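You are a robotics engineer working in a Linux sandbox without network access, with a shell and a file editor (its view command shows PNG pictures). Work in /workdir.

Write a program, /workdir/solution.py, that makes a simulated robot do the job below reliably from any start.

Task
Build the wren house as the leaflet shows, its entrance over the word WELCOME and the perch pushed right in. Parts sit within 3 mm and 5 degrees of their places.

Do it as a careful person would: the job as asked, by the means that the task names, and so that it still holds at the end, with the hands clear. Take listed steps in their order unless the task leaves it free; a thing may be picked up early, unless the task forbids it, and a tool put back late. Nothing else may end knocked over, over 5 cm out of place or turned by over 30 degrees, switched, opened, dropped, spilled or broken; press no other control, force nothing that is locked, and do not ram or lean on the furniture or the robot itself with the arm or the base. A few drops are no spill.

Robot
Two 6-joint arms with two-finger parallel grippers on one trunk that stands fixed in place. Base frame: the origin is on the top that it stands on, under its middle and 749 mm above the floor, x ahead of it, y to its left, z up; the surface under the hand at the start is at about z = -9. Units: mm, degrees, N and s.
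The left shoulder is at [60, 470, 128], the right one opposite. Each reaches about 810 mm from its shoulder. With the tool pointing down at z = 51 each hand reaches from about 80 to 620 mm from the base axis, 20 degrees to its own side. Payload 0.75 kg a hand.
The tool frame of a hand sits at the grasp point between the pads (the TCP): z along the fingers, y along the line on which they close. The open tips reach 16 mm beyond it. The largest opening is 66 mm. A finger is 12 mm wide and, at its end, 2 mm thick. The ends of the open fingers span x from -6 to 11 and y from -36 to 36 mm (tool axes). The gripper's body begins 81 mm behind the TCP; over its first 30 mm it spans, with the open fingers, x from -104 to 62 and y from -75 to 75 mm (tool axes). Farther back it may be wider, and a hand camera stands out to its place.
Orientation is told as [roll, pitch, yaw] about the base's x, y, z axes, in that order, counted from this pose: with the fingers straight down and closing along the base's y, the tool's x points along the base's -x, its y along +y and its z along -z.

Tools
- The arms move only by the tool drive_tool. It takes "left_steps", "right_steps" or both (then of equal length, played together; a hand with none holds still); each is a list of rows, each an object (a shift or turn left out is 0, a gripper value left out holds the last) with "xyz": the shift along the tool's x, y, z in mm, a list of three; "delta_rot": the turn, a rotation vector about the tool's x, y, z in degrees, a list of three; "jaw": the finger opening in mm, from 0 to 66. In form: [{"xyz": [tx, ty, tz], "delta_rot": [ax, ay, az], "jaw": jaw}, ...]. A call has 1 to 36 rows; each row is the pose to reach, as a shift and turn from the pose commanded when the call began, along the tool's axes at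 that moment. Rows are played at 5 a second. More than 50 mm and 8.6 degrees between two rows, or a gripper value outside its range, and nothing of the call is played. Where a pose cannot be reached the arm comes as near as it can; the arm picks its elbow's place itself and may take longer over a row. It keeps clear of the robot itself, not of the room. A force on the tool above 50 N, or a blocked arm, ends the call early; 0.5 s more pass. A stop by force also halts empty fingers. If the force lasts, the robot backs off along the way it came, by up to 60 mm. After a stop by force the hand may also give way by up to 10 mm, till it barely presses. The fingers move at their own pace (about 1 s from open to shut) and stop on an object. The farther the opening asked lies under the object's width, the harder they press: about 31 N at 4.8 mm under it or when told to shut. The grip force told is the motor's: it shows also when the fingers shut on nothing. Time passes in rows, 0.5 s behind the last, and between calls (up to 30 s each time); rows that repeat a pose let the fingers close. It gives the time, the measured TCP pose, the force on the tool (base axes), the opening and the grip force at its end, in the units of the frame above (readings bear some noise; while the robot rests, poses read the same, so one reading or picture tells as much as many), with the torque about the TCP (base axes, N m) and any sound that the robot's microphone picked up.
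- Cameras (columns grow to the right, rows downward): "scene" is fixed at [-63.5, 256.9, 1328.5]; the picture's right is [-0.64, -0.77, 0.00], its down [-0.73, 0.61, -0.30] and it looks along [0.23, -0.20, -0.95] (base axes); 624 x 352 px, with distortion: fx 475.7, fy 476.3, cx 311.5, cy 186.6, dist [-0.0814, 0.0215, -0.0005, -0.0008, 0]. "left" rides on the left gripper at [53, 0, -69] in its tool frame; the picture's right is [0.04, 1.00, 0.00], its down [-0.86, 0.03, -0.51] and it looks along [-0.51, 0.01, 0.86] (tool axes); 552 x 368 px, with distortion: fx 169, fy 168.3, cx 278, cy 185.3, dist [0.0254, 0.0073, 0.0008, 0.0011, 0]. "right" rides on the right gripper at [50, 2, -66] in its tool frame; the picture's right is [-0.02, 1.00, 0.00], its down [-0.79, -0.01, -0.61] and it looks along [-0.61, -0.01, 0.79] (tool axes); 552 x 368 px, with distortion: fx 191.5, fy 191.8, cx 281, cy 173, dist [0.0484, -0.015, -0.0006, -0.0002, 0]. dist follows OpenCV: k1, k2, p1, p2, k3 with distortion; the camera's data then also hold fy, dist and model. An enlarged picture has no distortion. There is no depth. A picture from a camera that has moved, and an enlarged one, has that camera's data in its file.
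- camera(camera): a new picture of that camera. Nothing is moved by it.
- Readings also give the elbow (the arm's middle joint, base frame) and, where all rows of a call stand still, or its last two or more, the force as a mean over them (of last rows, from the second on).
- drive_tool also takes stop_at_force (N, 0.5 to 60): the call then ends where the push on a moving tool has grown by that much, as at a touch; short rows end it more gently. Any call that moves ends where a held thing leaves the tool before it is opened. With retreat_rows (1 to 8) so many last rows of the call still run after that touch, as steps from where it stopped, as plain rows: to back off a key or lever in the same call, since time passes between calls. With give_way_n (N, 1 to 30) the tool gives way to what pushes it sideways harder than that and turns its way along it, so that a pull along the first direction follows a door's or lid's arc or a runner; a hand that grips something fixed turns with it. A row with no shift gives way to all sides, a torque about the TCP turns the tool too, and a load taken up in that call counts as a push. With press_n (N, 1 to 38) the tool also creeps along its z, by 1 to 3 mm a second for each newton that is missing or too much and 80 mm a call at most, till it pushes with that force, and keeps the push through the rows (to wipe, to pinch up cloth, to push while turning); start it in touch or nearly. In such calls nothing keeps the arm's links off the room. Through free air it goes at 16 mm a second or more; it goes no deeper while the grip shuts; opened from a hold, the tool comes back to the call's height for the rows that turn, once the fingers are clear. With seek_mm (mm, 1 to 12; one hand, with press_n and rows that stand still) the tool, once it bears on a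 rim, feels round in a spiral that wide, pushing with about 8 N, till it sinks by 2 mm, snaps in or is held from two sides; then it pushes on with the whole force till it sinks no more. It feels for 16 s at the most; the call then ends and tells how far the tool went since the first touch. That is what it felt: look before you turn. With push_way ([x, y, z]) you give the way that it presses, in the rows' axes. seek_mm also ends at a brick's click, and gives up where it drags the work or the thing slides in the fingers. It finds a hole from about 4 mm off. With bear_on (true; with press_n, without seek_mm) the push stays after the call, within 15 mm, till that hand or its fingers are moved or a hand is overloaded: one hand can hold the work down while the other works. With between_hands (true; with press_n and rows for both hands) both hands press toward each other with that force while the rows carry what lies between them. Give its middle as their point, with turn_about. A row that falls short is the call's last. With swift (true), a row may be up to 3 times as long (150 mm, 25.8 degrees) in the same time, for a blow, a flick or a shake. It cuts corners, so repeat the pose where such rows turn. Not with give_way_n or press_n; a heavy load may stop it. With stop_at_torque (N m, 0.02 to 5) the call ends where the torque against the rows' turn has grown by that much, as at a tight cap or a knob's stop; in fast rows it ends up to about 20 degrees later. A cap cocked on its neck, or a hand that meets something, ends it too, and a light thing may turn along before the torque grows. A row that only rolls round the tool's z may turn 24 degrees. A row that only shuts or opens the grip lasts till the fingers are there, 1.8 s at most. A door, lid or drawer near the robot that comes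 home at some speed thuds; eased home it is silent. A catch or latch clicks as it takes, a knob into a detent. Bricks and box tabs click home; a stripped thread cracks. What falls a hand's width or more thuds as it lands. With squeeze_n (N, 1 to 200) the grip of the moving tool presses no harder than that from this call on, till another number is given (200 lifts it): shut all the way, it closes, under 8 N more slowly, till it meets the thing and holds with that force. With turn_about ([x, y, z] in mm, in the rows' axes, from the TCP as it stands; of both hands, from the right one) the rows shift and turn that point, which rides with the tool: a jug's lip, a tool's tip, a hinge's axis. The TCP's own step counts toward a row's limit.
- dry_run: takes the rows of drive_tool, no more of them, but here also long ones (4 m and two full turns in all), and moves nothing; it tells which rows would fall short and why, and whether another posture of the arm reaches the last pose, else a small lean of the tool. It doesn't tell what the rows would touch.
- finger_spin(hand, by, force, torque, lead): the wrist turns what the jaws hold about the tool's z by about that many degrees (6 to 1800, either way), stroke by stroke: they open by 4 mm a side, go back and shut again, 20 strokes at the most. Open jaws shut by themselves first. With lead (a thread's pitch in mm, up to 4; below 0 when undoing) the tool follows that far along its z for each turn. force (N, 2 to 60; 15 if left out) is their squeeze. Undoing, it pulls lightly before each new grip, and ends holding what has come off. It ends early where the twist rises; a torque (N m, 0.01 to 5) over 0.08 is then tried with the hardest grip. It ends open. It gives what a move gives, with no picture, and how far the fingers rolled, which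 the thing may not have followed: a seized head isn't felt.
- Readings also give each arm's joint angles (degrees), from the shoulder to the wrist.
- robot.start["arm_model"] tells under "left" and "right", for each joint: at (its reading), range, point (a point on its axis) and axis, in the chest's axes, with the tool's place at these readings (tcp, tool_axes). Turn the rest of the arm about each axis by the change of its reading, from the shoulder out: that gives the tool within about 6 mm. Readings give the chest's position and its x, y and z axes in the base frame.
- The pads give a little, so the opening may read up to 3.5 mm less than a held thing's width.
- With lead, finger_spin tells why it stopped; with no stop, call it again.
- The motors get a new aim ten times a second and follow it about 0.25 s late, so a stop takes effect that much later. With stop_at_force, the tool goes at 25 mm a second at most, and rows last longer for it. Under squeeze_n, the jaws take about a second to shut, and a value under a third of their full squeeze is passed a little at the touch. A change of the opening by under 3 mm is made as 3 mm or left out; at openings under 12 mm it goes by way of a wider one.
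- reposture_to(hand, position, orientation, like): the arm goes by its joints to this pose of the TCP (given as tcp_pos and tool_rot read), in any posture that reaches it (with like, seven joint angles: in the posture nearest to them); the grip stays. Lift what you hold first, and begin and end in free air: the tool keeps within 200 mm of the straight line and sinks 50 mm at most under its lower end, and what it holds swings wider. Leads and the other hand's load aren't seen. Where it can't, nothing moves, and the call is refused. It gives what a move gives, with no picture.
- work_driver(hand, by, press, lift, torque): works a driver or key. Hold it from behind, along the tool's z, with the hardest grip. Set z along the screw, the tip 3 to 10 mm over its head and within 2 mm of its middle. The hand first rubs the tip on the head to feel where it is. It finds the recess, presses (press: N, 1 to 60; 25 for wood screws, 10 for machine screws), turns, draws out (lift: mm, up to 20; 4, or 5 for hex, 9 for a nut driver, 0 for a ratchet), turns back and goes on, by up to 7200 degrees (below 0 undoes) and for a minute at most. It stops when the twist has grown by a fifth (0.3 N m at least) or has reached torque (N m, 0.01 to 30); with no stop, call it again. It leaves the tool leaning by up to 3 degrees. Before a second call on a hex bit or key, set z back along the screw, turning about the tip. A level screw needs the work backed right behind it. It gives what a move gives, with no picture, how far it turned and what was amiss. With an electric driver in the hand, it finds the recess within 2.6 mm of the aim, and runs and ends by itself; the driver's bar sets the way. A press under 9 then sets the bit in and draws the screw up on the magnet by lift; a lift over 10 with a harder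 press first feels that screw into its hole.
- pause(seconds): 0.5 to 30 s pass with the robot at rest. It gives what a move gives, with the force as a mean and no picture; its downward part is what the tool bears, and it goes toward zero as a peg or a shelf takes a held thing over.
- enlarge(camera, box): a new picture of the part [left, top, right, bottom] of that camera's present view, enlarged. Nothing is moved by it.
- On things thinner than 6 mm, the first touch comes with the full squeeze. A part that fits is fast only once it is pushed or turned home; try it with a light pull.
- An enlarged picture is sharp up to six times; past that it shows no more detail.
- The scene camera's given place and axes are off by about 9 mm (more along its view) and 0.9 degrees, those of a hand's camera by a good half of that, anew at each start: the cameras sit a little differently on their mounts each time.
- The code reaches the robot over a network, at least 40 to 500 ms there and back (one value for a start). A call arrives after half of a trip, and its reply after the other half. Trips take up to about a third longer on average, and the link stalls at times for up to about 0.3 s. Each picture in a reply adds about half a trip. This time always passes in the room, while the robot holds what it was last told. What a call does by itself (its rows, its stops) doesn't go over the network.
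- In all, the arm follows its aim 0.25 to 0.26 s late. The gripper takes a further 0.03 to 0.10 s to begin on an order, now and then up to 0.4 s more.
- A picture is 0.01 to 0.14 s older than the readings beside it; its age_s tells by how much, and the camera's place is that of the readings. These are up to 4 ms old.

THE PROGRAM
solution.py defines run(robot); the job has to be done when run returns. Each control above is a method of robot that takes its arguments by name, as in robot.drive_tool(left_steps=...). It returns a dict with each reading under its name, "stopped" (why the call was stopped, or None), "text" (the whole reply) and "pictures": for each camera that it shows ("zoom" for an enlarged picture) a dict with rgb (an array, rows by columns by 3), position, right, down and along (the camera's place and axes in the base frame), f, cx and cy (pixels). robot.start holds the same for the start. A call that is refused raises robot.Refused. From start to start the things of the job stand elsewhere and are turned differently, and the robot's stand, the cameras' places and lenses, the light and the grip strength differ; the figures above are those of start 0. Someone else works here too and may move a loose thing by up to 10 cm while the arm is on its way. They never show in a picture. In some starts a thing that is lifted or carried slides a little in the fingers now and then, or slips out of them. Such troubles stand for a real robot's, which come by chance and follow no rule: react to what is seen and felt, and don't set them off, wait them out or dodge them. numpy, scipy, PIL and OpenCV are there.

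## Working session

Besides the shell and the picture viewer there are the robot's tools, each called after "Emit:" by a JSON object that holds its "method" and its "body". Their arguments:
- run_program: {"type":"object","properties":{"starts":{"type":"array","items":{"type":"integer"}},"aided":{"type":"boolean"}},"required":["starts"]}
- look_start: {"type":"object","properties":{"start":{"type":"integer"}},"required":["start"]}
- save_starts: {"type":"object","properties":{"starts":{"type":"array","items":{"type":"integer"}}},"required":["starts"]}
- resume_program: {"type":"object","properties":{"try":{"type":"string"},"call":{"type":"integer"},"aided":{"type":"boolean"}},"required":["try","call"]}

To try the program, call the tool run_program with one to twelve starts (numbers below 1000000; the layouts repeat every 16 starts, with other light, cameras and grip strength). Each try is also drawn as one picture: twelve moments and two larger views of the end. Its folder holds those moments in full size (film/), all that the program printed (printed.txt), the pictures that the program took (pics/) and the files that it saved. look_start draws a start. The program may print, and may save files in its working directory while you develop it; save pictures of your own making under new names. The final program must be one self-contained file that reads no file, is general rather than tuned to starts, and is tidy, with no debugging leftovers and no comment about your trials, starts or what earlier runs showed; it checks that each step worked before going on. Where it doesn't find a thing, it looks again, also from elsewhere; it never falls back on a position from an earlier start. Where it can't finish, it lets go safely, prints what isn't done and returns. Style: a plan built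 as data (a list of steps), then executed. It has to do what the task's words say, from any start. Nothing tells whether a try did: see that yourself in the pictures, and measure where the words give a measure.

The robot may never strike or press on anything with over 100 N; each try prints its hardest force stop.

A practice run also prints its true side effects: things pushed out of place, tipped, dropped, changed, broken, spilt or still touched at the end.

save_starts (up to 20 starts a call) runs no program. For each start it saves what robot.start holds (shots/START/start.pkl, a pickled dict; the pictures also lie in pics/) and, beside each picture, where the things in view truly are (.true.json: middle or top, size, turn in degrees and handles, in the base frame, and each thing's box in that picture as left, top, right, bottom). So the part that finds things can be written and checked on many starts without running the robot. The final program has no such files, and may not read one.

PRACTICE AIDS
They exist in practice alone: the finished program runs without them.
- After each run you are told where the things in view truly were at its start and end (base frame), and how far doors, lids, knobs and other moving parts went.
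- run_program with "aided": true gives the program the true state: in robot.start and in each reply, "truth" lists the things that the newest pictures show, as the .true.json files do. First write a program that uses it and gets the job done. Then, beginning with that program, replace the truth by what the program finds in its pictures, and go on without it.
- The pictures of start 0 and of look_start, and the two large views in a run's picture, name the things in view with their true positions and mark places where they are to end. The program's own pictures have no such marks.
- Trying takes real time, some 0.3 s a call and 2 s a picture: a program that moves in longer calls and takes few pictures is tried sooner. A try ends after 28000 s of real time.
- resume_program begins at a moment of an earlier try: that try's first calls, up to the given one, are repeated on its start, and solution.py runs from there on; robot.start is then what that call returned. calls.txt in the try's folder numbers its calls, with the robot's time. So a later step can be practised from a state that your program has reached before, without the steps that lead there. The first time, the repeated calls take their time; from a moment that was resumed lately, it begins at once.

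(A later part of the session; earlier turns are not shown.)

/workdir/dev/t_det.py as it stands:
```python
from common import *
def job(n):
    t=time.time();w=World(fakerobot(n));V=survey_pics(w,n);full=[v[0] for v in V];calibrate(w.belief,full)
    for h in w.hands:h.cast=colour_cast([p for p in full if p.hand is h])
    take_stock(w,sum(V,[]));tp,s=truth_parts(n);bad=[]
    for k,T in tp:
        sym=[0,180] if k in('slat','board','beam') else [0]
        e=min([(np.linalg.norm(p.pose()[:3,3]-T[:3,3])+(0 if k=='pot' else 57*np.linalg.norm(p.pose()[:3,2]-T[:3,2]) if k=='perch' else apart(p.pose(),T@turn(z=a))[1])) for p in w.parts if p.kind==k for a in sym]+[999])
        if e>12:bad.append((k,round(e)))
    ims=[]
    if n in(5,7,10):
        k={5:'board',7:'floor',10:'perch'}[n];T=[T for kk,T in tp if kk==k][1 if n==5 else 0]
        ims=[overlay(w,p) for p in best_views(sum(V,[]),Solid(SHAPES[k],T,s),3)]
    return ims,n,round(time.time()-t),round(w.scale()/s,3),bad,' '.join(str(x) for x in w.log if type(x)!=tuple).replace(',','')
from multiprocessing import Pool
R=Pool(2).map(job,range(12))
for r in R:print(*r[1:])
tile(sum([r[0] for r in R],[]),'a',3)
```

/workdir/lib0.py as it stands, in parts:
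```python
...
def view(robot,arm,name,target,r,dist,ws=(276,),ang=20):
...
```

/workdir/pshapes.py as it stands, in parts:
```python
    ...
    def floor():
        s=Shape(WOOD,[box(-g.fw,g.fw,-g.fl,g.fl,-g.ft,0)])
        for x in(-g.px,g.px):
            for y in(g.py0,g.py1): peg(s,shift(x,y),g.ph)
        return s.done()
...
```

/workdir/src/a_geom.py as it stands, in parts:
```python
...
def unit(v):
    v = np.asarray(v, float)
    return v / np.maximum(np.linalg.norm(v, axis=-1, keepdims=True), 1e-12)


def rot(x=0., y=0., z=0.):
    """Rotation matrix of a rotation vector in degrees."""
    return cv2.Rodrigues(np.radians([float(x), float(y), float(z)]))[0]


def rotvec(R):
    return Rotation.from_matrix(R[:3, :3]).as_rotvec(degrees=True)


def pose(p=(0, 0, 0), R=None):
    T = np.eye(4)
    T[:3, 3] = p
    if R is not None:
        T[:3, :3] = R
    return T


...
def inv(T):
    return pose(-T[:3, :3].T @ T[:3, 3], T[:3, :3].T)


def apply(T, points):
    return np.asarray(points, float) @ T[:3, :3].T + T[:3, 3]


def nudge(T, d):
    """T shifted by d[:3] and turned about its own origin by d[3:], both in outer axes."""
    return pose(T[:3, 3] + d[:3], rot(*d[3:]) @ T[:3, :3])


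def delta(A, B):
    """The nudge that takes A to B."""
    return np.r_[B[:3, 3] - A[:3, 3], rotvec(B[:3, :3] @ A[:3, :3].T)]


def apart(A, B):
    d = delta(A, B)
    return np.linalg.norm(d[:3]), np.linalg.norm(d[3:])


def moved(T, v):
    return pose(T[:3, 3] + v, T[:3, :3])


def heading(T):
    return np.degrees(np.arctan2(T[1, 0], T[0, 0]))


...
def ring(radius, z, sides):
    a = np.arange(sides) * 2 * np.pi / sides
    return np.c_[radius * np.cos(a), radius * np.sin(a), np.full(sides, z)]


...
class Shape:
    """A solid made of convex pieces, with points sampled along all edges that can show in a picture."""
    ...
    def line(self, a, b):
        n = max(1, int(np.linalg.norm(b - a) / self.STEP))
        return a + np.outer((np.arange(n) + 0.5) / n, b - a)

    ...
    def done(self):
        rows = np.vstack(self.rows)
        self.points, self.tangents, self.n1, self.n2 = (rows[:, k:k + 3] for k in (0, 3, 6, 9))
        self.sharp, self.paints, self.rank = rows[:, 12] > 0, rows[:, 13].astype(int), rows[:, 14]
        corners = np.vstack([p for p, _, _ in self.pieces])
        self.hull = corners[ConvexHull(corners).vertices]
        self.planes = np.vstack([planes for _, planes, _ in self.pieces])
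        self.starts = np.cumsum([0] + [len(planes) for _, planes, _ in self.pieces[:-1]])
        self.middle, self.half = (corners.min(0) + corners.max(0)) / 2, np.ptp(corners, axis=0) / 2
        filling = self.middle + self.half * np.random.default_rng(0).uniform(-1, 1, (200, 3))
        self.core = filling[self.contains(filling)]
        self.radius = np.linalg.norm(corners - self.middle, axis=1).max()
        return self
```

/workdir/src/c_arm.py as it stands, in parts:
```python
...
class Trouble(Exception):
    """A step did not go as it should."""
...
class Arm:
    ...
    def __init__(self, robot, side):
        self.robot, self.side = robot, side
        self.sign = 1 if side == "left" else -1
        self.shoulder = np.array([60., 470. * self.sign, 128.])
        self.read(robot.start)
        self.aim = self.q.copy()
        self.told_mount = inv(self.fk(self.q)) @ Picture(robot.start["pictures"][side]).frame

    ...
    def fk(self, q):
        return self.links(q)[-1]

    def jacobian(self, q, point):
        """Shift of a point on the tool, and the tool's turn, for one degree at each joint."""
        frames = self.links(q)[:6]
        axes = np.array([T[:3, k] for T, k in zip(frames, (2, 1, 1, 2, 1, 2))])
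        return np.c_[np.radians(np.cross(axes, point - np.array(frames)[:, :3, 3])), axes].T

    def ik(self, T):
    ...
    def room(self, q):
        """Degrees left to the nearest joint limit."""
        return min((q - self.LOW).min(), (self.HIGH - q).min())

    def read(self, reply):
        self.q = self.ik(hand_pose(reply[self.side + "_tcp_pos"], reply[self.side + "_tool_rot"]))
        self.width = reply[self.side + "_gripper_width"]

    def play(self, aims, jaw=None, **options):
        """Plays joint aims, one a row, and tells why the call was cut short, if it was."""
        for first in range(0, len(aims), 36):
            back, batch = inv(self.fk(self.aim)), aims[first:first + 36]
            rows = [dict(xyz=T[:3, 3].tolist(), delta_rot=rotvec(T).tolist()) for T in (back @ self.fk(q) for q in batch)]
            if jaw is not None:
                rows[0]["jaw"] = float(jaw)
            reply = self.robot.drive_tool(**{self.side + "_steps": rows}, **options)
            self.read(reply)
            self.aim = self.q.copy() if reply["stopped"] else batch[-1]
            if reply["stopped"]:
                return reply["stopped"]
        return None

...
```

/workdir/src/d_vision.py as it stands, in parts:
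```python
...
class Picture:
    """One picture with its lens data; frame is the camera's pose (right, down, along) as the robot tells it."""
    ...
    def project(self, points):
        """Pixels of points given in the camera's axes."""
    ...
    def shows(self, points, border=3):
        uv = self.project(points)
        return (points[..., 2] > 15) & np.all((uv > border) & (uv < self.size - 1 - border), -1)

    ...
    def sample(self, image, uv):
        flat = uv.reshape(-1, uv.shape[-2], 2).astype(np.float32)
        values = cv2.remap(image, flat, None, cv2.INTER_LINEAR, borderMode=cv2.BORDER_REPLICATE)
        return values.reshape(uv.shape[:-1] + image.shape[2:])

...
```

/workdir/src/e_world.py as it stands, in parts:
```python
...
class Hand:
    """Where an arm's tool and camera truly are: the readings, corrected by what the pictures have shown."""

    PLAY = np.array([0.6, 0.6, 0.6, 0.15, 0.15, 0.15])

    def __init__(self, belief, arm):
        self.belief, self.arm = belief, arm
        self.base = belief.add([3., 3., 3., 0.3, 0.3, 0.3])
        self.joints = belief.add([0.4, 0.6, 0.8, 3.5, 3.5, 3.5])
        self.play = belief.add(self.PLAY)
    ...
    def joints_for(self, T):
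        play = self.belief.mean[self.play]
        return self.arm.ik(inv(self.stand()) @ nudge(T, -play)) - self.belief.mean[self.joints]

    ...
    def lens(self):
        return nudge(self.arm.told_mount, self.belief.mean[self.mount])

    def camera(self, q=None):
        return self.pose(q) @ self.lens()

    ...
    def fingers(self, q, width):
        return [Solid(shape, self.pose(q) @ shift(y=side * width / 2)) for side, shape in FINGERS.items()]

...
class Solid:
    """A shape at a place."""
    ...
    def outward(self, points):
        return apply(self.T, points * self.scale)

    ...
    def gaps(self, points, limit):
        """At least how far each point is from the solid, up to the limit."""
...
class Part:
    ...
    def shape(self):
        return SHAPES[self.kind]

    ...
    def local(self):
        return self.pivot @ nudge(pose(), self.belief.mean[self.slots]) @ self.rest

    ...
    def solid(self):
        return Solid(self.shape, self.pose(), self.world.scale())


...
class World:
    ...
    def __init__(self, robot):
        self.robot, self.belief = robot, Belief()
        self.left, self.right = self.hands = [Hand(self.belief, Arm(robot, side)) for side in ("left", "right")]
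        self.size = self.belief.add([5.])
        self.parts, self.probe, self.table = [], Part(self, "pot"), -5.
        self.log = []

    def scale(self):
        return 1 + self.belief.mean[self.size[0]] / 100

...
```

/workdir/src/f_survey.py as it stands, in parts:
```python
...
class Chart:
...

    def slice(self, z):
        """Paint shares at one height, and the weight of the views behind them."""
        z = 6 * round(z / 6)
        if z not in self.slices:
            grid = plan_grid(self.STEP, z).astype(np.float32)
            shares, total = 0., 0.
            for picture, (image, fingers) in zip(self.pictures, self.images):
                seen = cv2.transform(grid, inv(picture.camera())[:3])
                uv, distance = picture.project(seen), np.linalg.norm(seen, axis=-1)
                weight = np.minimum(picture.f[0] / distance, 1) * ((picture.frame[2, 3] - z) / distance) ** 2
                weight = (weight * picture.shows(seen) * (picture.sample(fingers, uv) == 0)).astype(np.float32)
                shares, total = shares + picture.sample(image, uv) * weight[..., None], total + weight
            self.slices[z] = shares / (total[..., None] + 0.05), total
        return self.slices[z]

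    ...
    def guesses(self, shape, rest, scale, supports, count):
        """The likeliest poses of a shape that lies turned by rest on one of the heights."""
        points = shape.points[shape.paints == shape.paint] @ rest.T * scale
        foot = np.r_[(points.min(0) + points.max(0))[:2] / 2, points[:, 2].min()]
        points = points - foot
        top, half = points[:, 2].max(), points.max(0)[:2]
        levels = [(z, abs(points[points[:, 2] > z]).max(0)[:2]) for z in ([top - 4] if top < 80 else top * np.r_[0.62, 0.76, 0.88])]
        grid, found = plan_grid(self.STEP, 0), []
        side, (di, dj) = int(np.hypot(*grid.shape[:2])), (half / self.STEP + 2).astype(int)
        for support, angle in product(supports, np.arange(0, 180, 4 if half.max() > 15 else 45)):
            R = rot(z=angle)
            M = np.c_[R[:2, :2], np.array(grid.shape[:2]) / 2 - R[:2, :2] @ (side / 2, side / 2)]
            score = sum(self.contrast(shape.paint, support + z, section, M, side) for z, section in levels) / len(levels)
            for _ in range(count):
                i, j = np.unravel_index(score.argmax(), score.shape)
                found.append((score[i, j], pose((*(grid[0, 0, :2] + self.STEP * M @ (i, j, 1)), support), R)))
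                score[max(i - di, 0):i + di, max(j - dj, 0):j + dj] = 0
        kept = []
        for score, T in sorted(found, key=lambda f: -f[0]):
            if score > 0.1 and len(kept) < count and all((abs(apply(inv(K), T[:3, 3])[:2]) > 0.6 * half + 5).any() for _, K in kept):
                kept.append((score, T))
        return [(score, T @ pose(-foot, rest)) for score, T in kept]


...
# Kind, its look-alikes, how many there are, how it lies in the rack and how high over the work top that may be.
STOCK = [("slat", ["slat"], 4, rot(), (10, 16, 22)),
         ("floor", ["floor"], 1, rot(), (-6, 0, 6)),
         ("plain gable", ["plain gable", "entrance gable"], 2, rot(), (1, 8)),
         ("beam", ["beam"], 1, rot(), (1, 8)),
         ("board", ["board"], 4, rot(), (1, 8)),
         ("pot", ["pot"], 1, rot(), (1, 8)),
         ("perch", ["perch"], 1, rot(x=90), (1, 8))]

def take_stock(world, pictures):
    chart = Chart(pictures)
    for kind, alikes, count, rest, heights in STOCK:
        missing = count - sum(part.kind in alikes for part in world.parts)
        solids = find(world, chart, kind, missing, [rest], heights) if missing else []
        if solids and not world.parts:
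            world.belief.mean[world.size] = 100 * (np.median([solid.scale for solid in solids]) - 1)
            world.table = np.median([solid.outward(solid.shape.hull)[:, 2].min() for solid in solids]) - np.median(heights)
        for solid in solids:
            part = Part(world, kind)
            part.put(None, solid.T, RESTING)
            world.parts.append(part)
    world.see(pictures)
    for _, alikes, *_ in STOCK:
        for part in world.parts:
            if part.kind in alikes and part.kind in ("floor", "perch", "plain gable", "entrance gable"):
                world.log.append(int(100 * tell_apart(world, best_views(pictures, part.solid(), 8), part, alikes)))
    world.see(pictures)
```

View /workdir/pics/a.png

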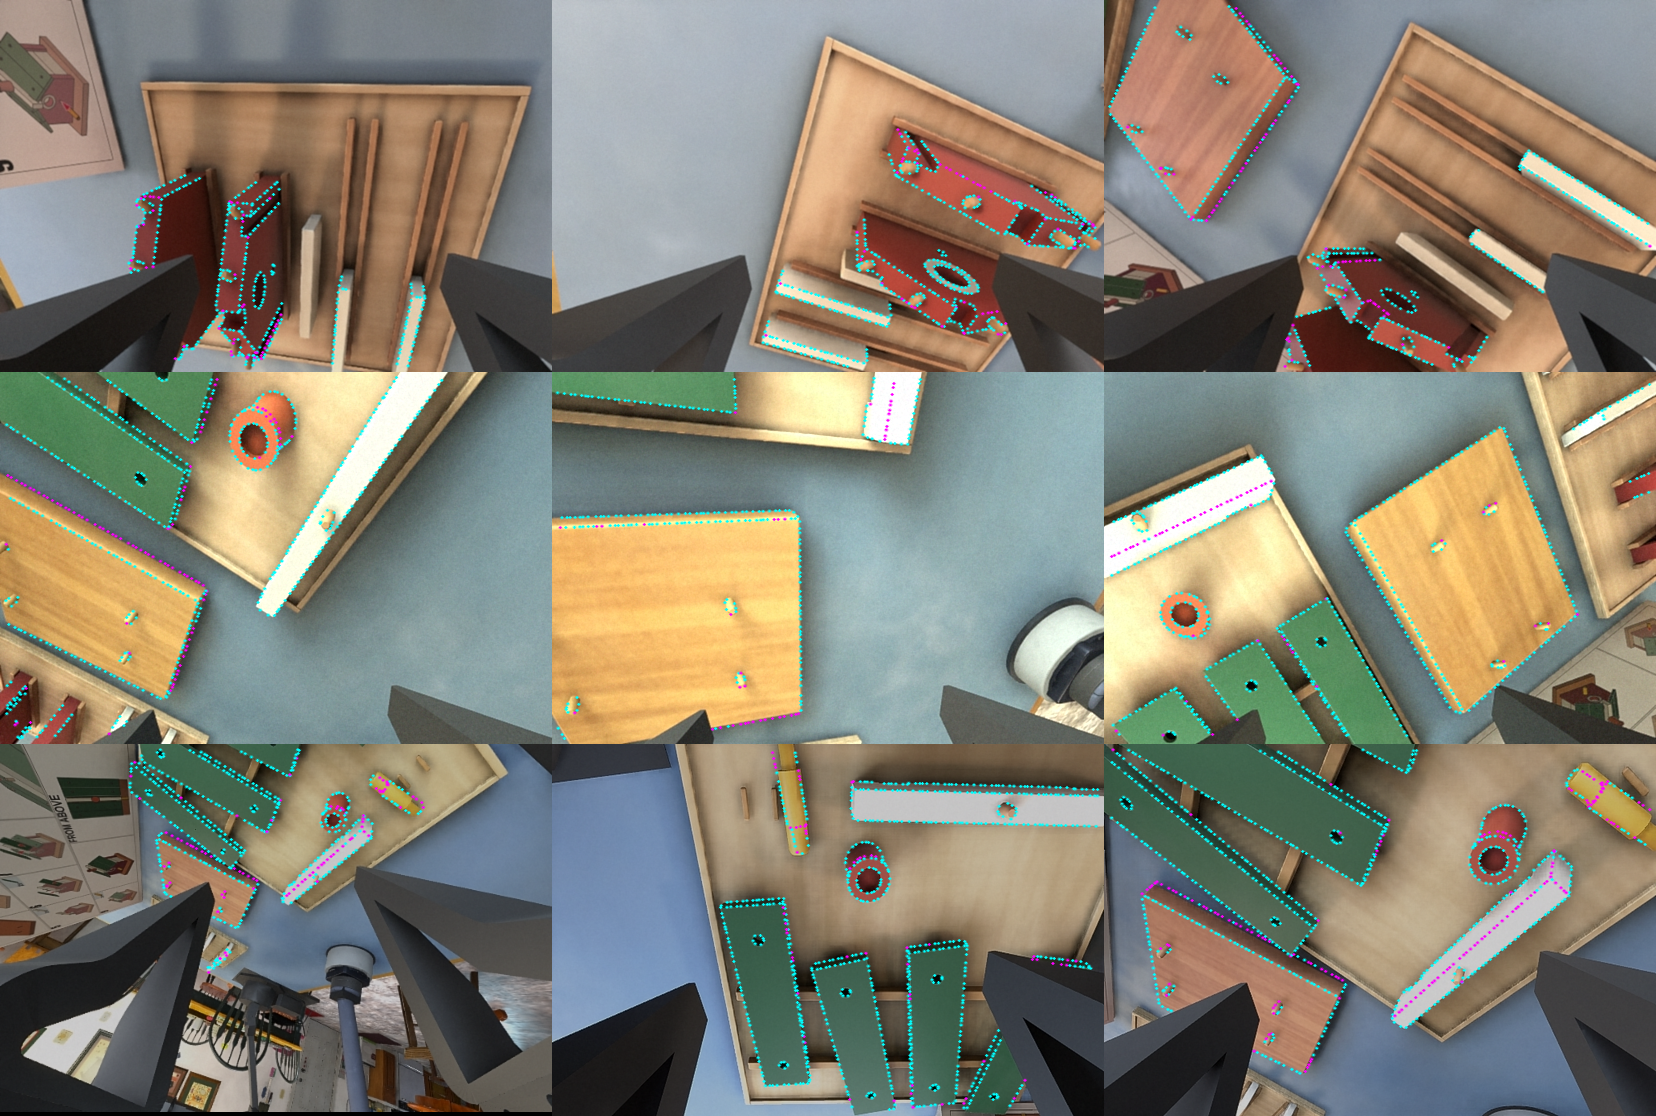

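```bash
cd /workdir && python3 - <<'E'
s=open('/workdir/src/f_survey.py').read()
s=s.replace('''    def slice(self, z):''','''    def blot(self, solid):
        """Leaves out of the chart what a known thing covers."""
        self.slices = {}
        for picture, (_, covered) in zip(self.pictures, self.images):
            seen = apply(inv(picture.camera()), solid.outward(solid.shape.core_hull))
            if picture.shows(seen).any():
                cv2.fillConvexPoly(covered, cv2.convexHull(picture.project(seen).astype(np.int32)), 1)

    def slice(self, z):''').replace("for picture, (image, fingers) in","for picture, (image, covered) in").replace("(picture.sample(fingers, uv) == 0)","(picture.sample(covered, uv) == 0)")
s=s.replace("shape.points[shape.paints == shape.paint] @","shape.points[shape.paints == shape.paint] @")
s=s.replace("rot(), (","[rot()], (").replace("rot(x=90), (1, 8)","[rot(x=90), rot(x=-90)], (1, 8)").replace("count, rest, heights in STOCK","count, rests, heights in STOCK").replace("missing, [rest], heights","missing, rests, heights")
s=s.replace("            world.parts.append(part)\n","            world.parts.append(part)\n            chart.blot(solid)\n")
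open('/workdir/src/f_survey.py','w').write(s)
s=open('/workdir/src/a_geom.py').read()
s=s.replace('''        self.hull = corners[ConvexHull(corners).vertices]
''','''        body = np.vstack([p for p, _, paint in self.pieces if paint == self.paint])
        self.hull = body[ConvexHull(body).vertices]
        self.skin = np.vstack([self.hull, self.points[np.unique(np.floor(self.points / 5), axis=0, return_index=True)[1]]])
''')
open('/workdir/src/a_geom.py','w').write(s)
E
sed -i 's/core_hull/hull/' src/f_survey.py
cat > src/g_plan.py <<'E'


# ---------------------------------------------------------------- getting about

TRUNK = Shape(METAL, [np.vstack([ring(radius, z, 8) for z in (-20, top)]) for radius, top in ((60, 100), (35, 650))]).done()
LEAFLET = Shape(WHITE, [[(x, y, z) for x, z in ((0, 0), (125, 270), (200, 0)) for y in (-260, 260)]]).done()
RACK_HEIGHT = 22.


def least_gap(movers, obstacles, limit):
    gap = limit
    for a, b in product(movers, obstacles):
        if np.linalg.norm(a.middle - b.middle) < a.radius + b.radius + gap:
            gap = min(gap, a.gaps(b.outward(b.shape.skin), limit).min(), b.gaps(a.outward(a.shape.skin), limit).min())
    return gap


class Pilot:
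    """Moves one hand about without touching anything, and takes its pictures."""

    MARGIN = 14.

    def __init__(self, world, hand):
        self.world, self.hand, self.arm = world, hand, hand.arm
        self.view = Picture(world.robot.start["pictures"][self.arm.side])

    def load(self):
        return [part for part in self.world.parts if part.bearer is self.hand]

    def obstacles(self, but=(), other_arm=True):
        other = self.world.other(self.hand)
        solids = [part.solid() for part in self.world.parts if part.bearer is not self.hand and part not in but]
        return solids + self.world.fixtures + (other.solids(other.arm.q, other.arm.width) if other_arm else [])

    def clearance(self, q, obstacles):
        tool = self.hand.pose(q)
        movers = self.hand.solids(q, self.arm.width) + [Solid(p.shape, tool @ p.local(), self.world.scale()) for p in self.load()]
        lowest = min(solid.outward(solid.shape.hull)[:, 2].min() for solid in movers)
        return min(least_gap(movers, obstacles, self.MARGIN), lowest - self.world.table - RACK_HEIGHT)

    def length(self, a, b):
        return np.linalg.norm((a - b) * (9, 9, 7, 5, 5, 2.5))

    def route(self, goal):
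        """Joint positions through which the hand gets to the goal with room to spare."""
        start, obstacles, random = self.arm.q, self.obstacles(), np.random.default_rng(0)
        ends = [(q, self.clearance(q, obstacles) - 1) for q in (start, goal)]

        def free(q):
            return self.clearance(q, obstacles) >= min([self.MARGIN] + [gap + 0.12 * self.length(q, end) for end, gap in ends])

        def aside(q, offset):
            return np.clip(self.arm.ik(moved(self.arm.fk(q), offset)), self.arm.LOW + 1, self.arm.HIGH - 1)

        paths = [[start, goal]]
        for up, down in product((15, 35, 60, 90, 130, 180), repeat=2):
            paths.append([start, aside(start, (0, 0, up)), aside(goal, (0, 0, down)), goal])
        for _ in range(300):
            a, b = (aside(q, (0, 0, random.uniform(10, 150))) for q in (start, goal))
            via = aside(a + (b - a) * random.uniform(0, 1, 2).repeat((5, 1)), random.normal((0, 0, 30), 70))
            paths.append([start, a, via, b, goal])
        for path in sorted(paths, key=lambda p: sum(map(self.length, p, p[1:])) + 40 * len(p)):
            stops = np.vstack([np.linspace(a, b, int(self.length(a, b) / 14) + 2) for a, b in zip(path, path[1:])])
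            if all(free(q) for q in random.permutation(stops)):
                return path[1:]
        raise Trouble(f"the {self.arm.side} hand finds no free way")

    def joints(self, T):
        q = self.hand.joints_for(T)
        if self.arm.room(q) < -3:
            raise Trouble(f"a place is out of the {self.arm.side} hand's reach")
        return q

    def travel(self, T, stride=40.):
        self.arm.glide(self.route(self.joints(T)), stride)

    def slide(self, T, stride=10.):
        """Goes to T in a straight line."""
        here = self.hand.pose()
        legs = int(apart(here, T)[0] / 25) + 1
        self.arm.glide([self.joints(nudge(here, delta(here, T) * (k + 1) / legs)) for k in range(legs)], stride)

    def settle(self, T, tolerance, point=None, tries=6):
        """Works against the joints' friction till a point on the tool is within the tolerance of its aim."""
        goal = self.joints(T)
        J = self.arm.jacobian(goal, apply(self.arm.fk(goal), FINGERTIP if point is None else point))
        for _ in range(tries):
            misses = J * (goal - self.arm.q)
            if np.linalg.norm(misses.sum(1)) < tolerance:
                break
            self.arm.coax(goal, np.linalg.norm(misses, axis=0) > 0.35 * tolerance)

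    def viewpoint(self, target, direction, distance, roll):
        """The tool pose at which the camera sees the target along a direction, clear of the fingers."""
        sight = self.hand.lens()[:3, :3] @ unit((0, -0.32, 1))
        R = frame_along(direction, roll) @ frame_along(sight, 0).T
        return pose(target - distance * unit(direction) - R @ self.hand.lens()[:3, 3], R)

    def picture(self, points=None, box=None):
        """A new picture, enlarged to a box or to the points of interest if there are any."""
        side, size = self.arm.side, self.view.size
        if points is not None:
            uv = np.clip(self.view.project(apply(inv(self.hand.camera()), points)), 0, size)
            half = size / 2 * np.clip(((np.ptp(uv, axis=0) + 24) / size).max(), 0.2, 0.75)
            centre = np.clip((uv.min(0) + uv.max(0)) / 2, half, size - half)
            box = np.r_[centre - half, centre + half]
        if box is None:
            data = self.world.robot.camera(camera=side)["pictures"][side]
        else:
            data = self.world.robot.enlarge(camera=side, box=[int(edge) for edge in box])["pictures"]["zoom"]
        picture = Picture(data, self.hand, self.world.other(self.hand))
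        self.arm.q = picture.q
        return picture
E
python3 - <<'E'
s=open('/workdir/src/a_geom.py').read()
s=s.replace('''def heading(T):''','''def frame_along(direction, roll):
    """A rotation whose z is the direction; at no roll its y is as near the base's y as can be."""
    z = unit(direction)
    x = unit(np.cross((0.001, 1, 0), z))
    return np.c_[x, np.cross(z, x), z] @ rot(z=roll)


def heading(T):''')
open('/workdir/src/a_geom.py','w').write(s)
s=open('/workdir/src/c_arm.py').read()
a=s.index("    def play(")
s=s[:a]+'''    def play(self, aims, jaw=None):
        """Plays joint aims, one a row."""
        for first in range(0, len(aims), 36):
            back, batch = inv(self.fk(self.aim)), aims[first:first + 36]
            rows = [dict(xyz=T[:3, 3].tolist(), delta_rot=rotvec(T).tolist()) for T in (back @ self.fk(q) for q in batch)]
            if jaw is not None:
                rows[0]["jaw"] = float(np.clip(jaw, 0, 66))
            reply = self.robot.drive_tool(**{self.side + "_steps": rows})
            self.read(reply)
            self.aim, self.urge = batch[-1], np.zeros(6)
            if reply["stopped"]:
                self.aim, self.aim_known = self.q + self.SAG, False
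                raise Trouble(f"the {self.side} arm stopped: {reply['stopped']}")

    def renew_aim(self):
        """Rows count from the last aim, which a stop leaves unknown; this sets it afresh. For free air only."""
        T = self.fk(self.q + self.SAG)
        angles = Rotation.from_matrix(T[:3, :3] @ np.diag([-1., 1., -1.])).as_euler("xyz", degrees=True)
        self.read(self.robot.reposture_to(hand=self.side, position=T[:3, 3].tolist(), orientation=angles.tolist()))
        self.aim, self.aim_known = self.ik(T), True

    def ramp(self, stops, stride):
        """Joint aims through the stops that begin and end gently, with at most stride mm between two."""
        fine = np.vstack([np.linspace(a, b, 12, endpoint=False) for a, b in zip(stops, stops[1:])] + [stops[-1]])
        frames = [self.fk(q) for q in fine]
        steps = np.array([apart(A, B) for A, B in zip(frames, frames[1:])]) / (stride, min(7.5, stride / 3))
        way = np.r_[0, np.cumsum(steps.max(1) + 1e-9)]
        n = int(way[-1]) + 3
        paces = np.minimum(np.minimum((np.arange(n) + 1) / 2, (n - np.arange(n)) / 3.5), 1)
        return list(np.transpose([np.interp(np.cumsum(paces) / paces.sum() * way[-1], way, joint) for joint in fine.T]))

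    def glide(self, path, stride):
        """Goes through joint positions, aiming past each by what the friction holds back."""
        stops = [self.aim]
        for before, q in zip([self.q] + list(path), path):
            stops.append(q + self.SAG + 0.8 * self.SLACK * np.clip((q - before) / 0.1, -1, 1))
        self.play(self.ramp(stops, stride))

    def coax(self, goal, which):
        """One small push of some joints toward the goal; the others rest."""
        miss = goal - self.q
        urge = np.sign(miss) * which
        aim = np.where(urge == self.urge, self.aim + miss, goal + self.SAG + 0.65 * self.SLACK * urge)
        aim = np.where(which, aim, self.q + self.SAG)
        self.play([(self.aim + aim) / 2, aim])
        self.urge = urge

    def grip(self, jaw):
        self.play([self.aim] * (3 + int(abs(jaw - self.width) / 12)), jaw)
'''
s=s.replace("self.aim = self.q.copy()\n","self.aim, self.aim_known, self.urge = self.q, False, np.zeros(6)\n")
open('/workdir/src/c_arm.py','w').write(s)
s=open('/workdir/src/g_plan.py').read()
s=s.replace('''        self.arm.glide(self.route(self.joints(T)), stride)
''','''        self.arm.glide(self.route(self.joints(T)), stride)
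        if not self.arm.aim_known:
            self.arm.renew_aim()
''')
open('/workdir/src/g_plan.py','w').write(s)
s=open('/workdir/src/e_world.py').read()
s=s.replace("        self.log = []\n","        self.fixtures = [Solid(TRUNK, pose())]\n        self.log = []\n")
open('/workdir/src/e_world.py','w').write(s)
E
cd dev && python3 t_det.py
```

```text
0 26 1.002 [] 57 2 23 34
1 28 0.998 [] 65 4 38 25
2 26 1.001 [] 64 2 49 17
3 28 1.001 [] 61 3 38 21
4 29 0.999 [] 56 7 36 27
5 29 0.999 [] 49 10 36 33
6 30 1.001 [] 38 29 3 35
7 29 1.0 [] 14 2 40 28
8 29 1.002 [] 40 4 46 34
9 28 0.998 [] 54 3 39 39
10 28 1.0 [] 59 7 33 32
11 28 1.001 [] 49 6 39 24
```

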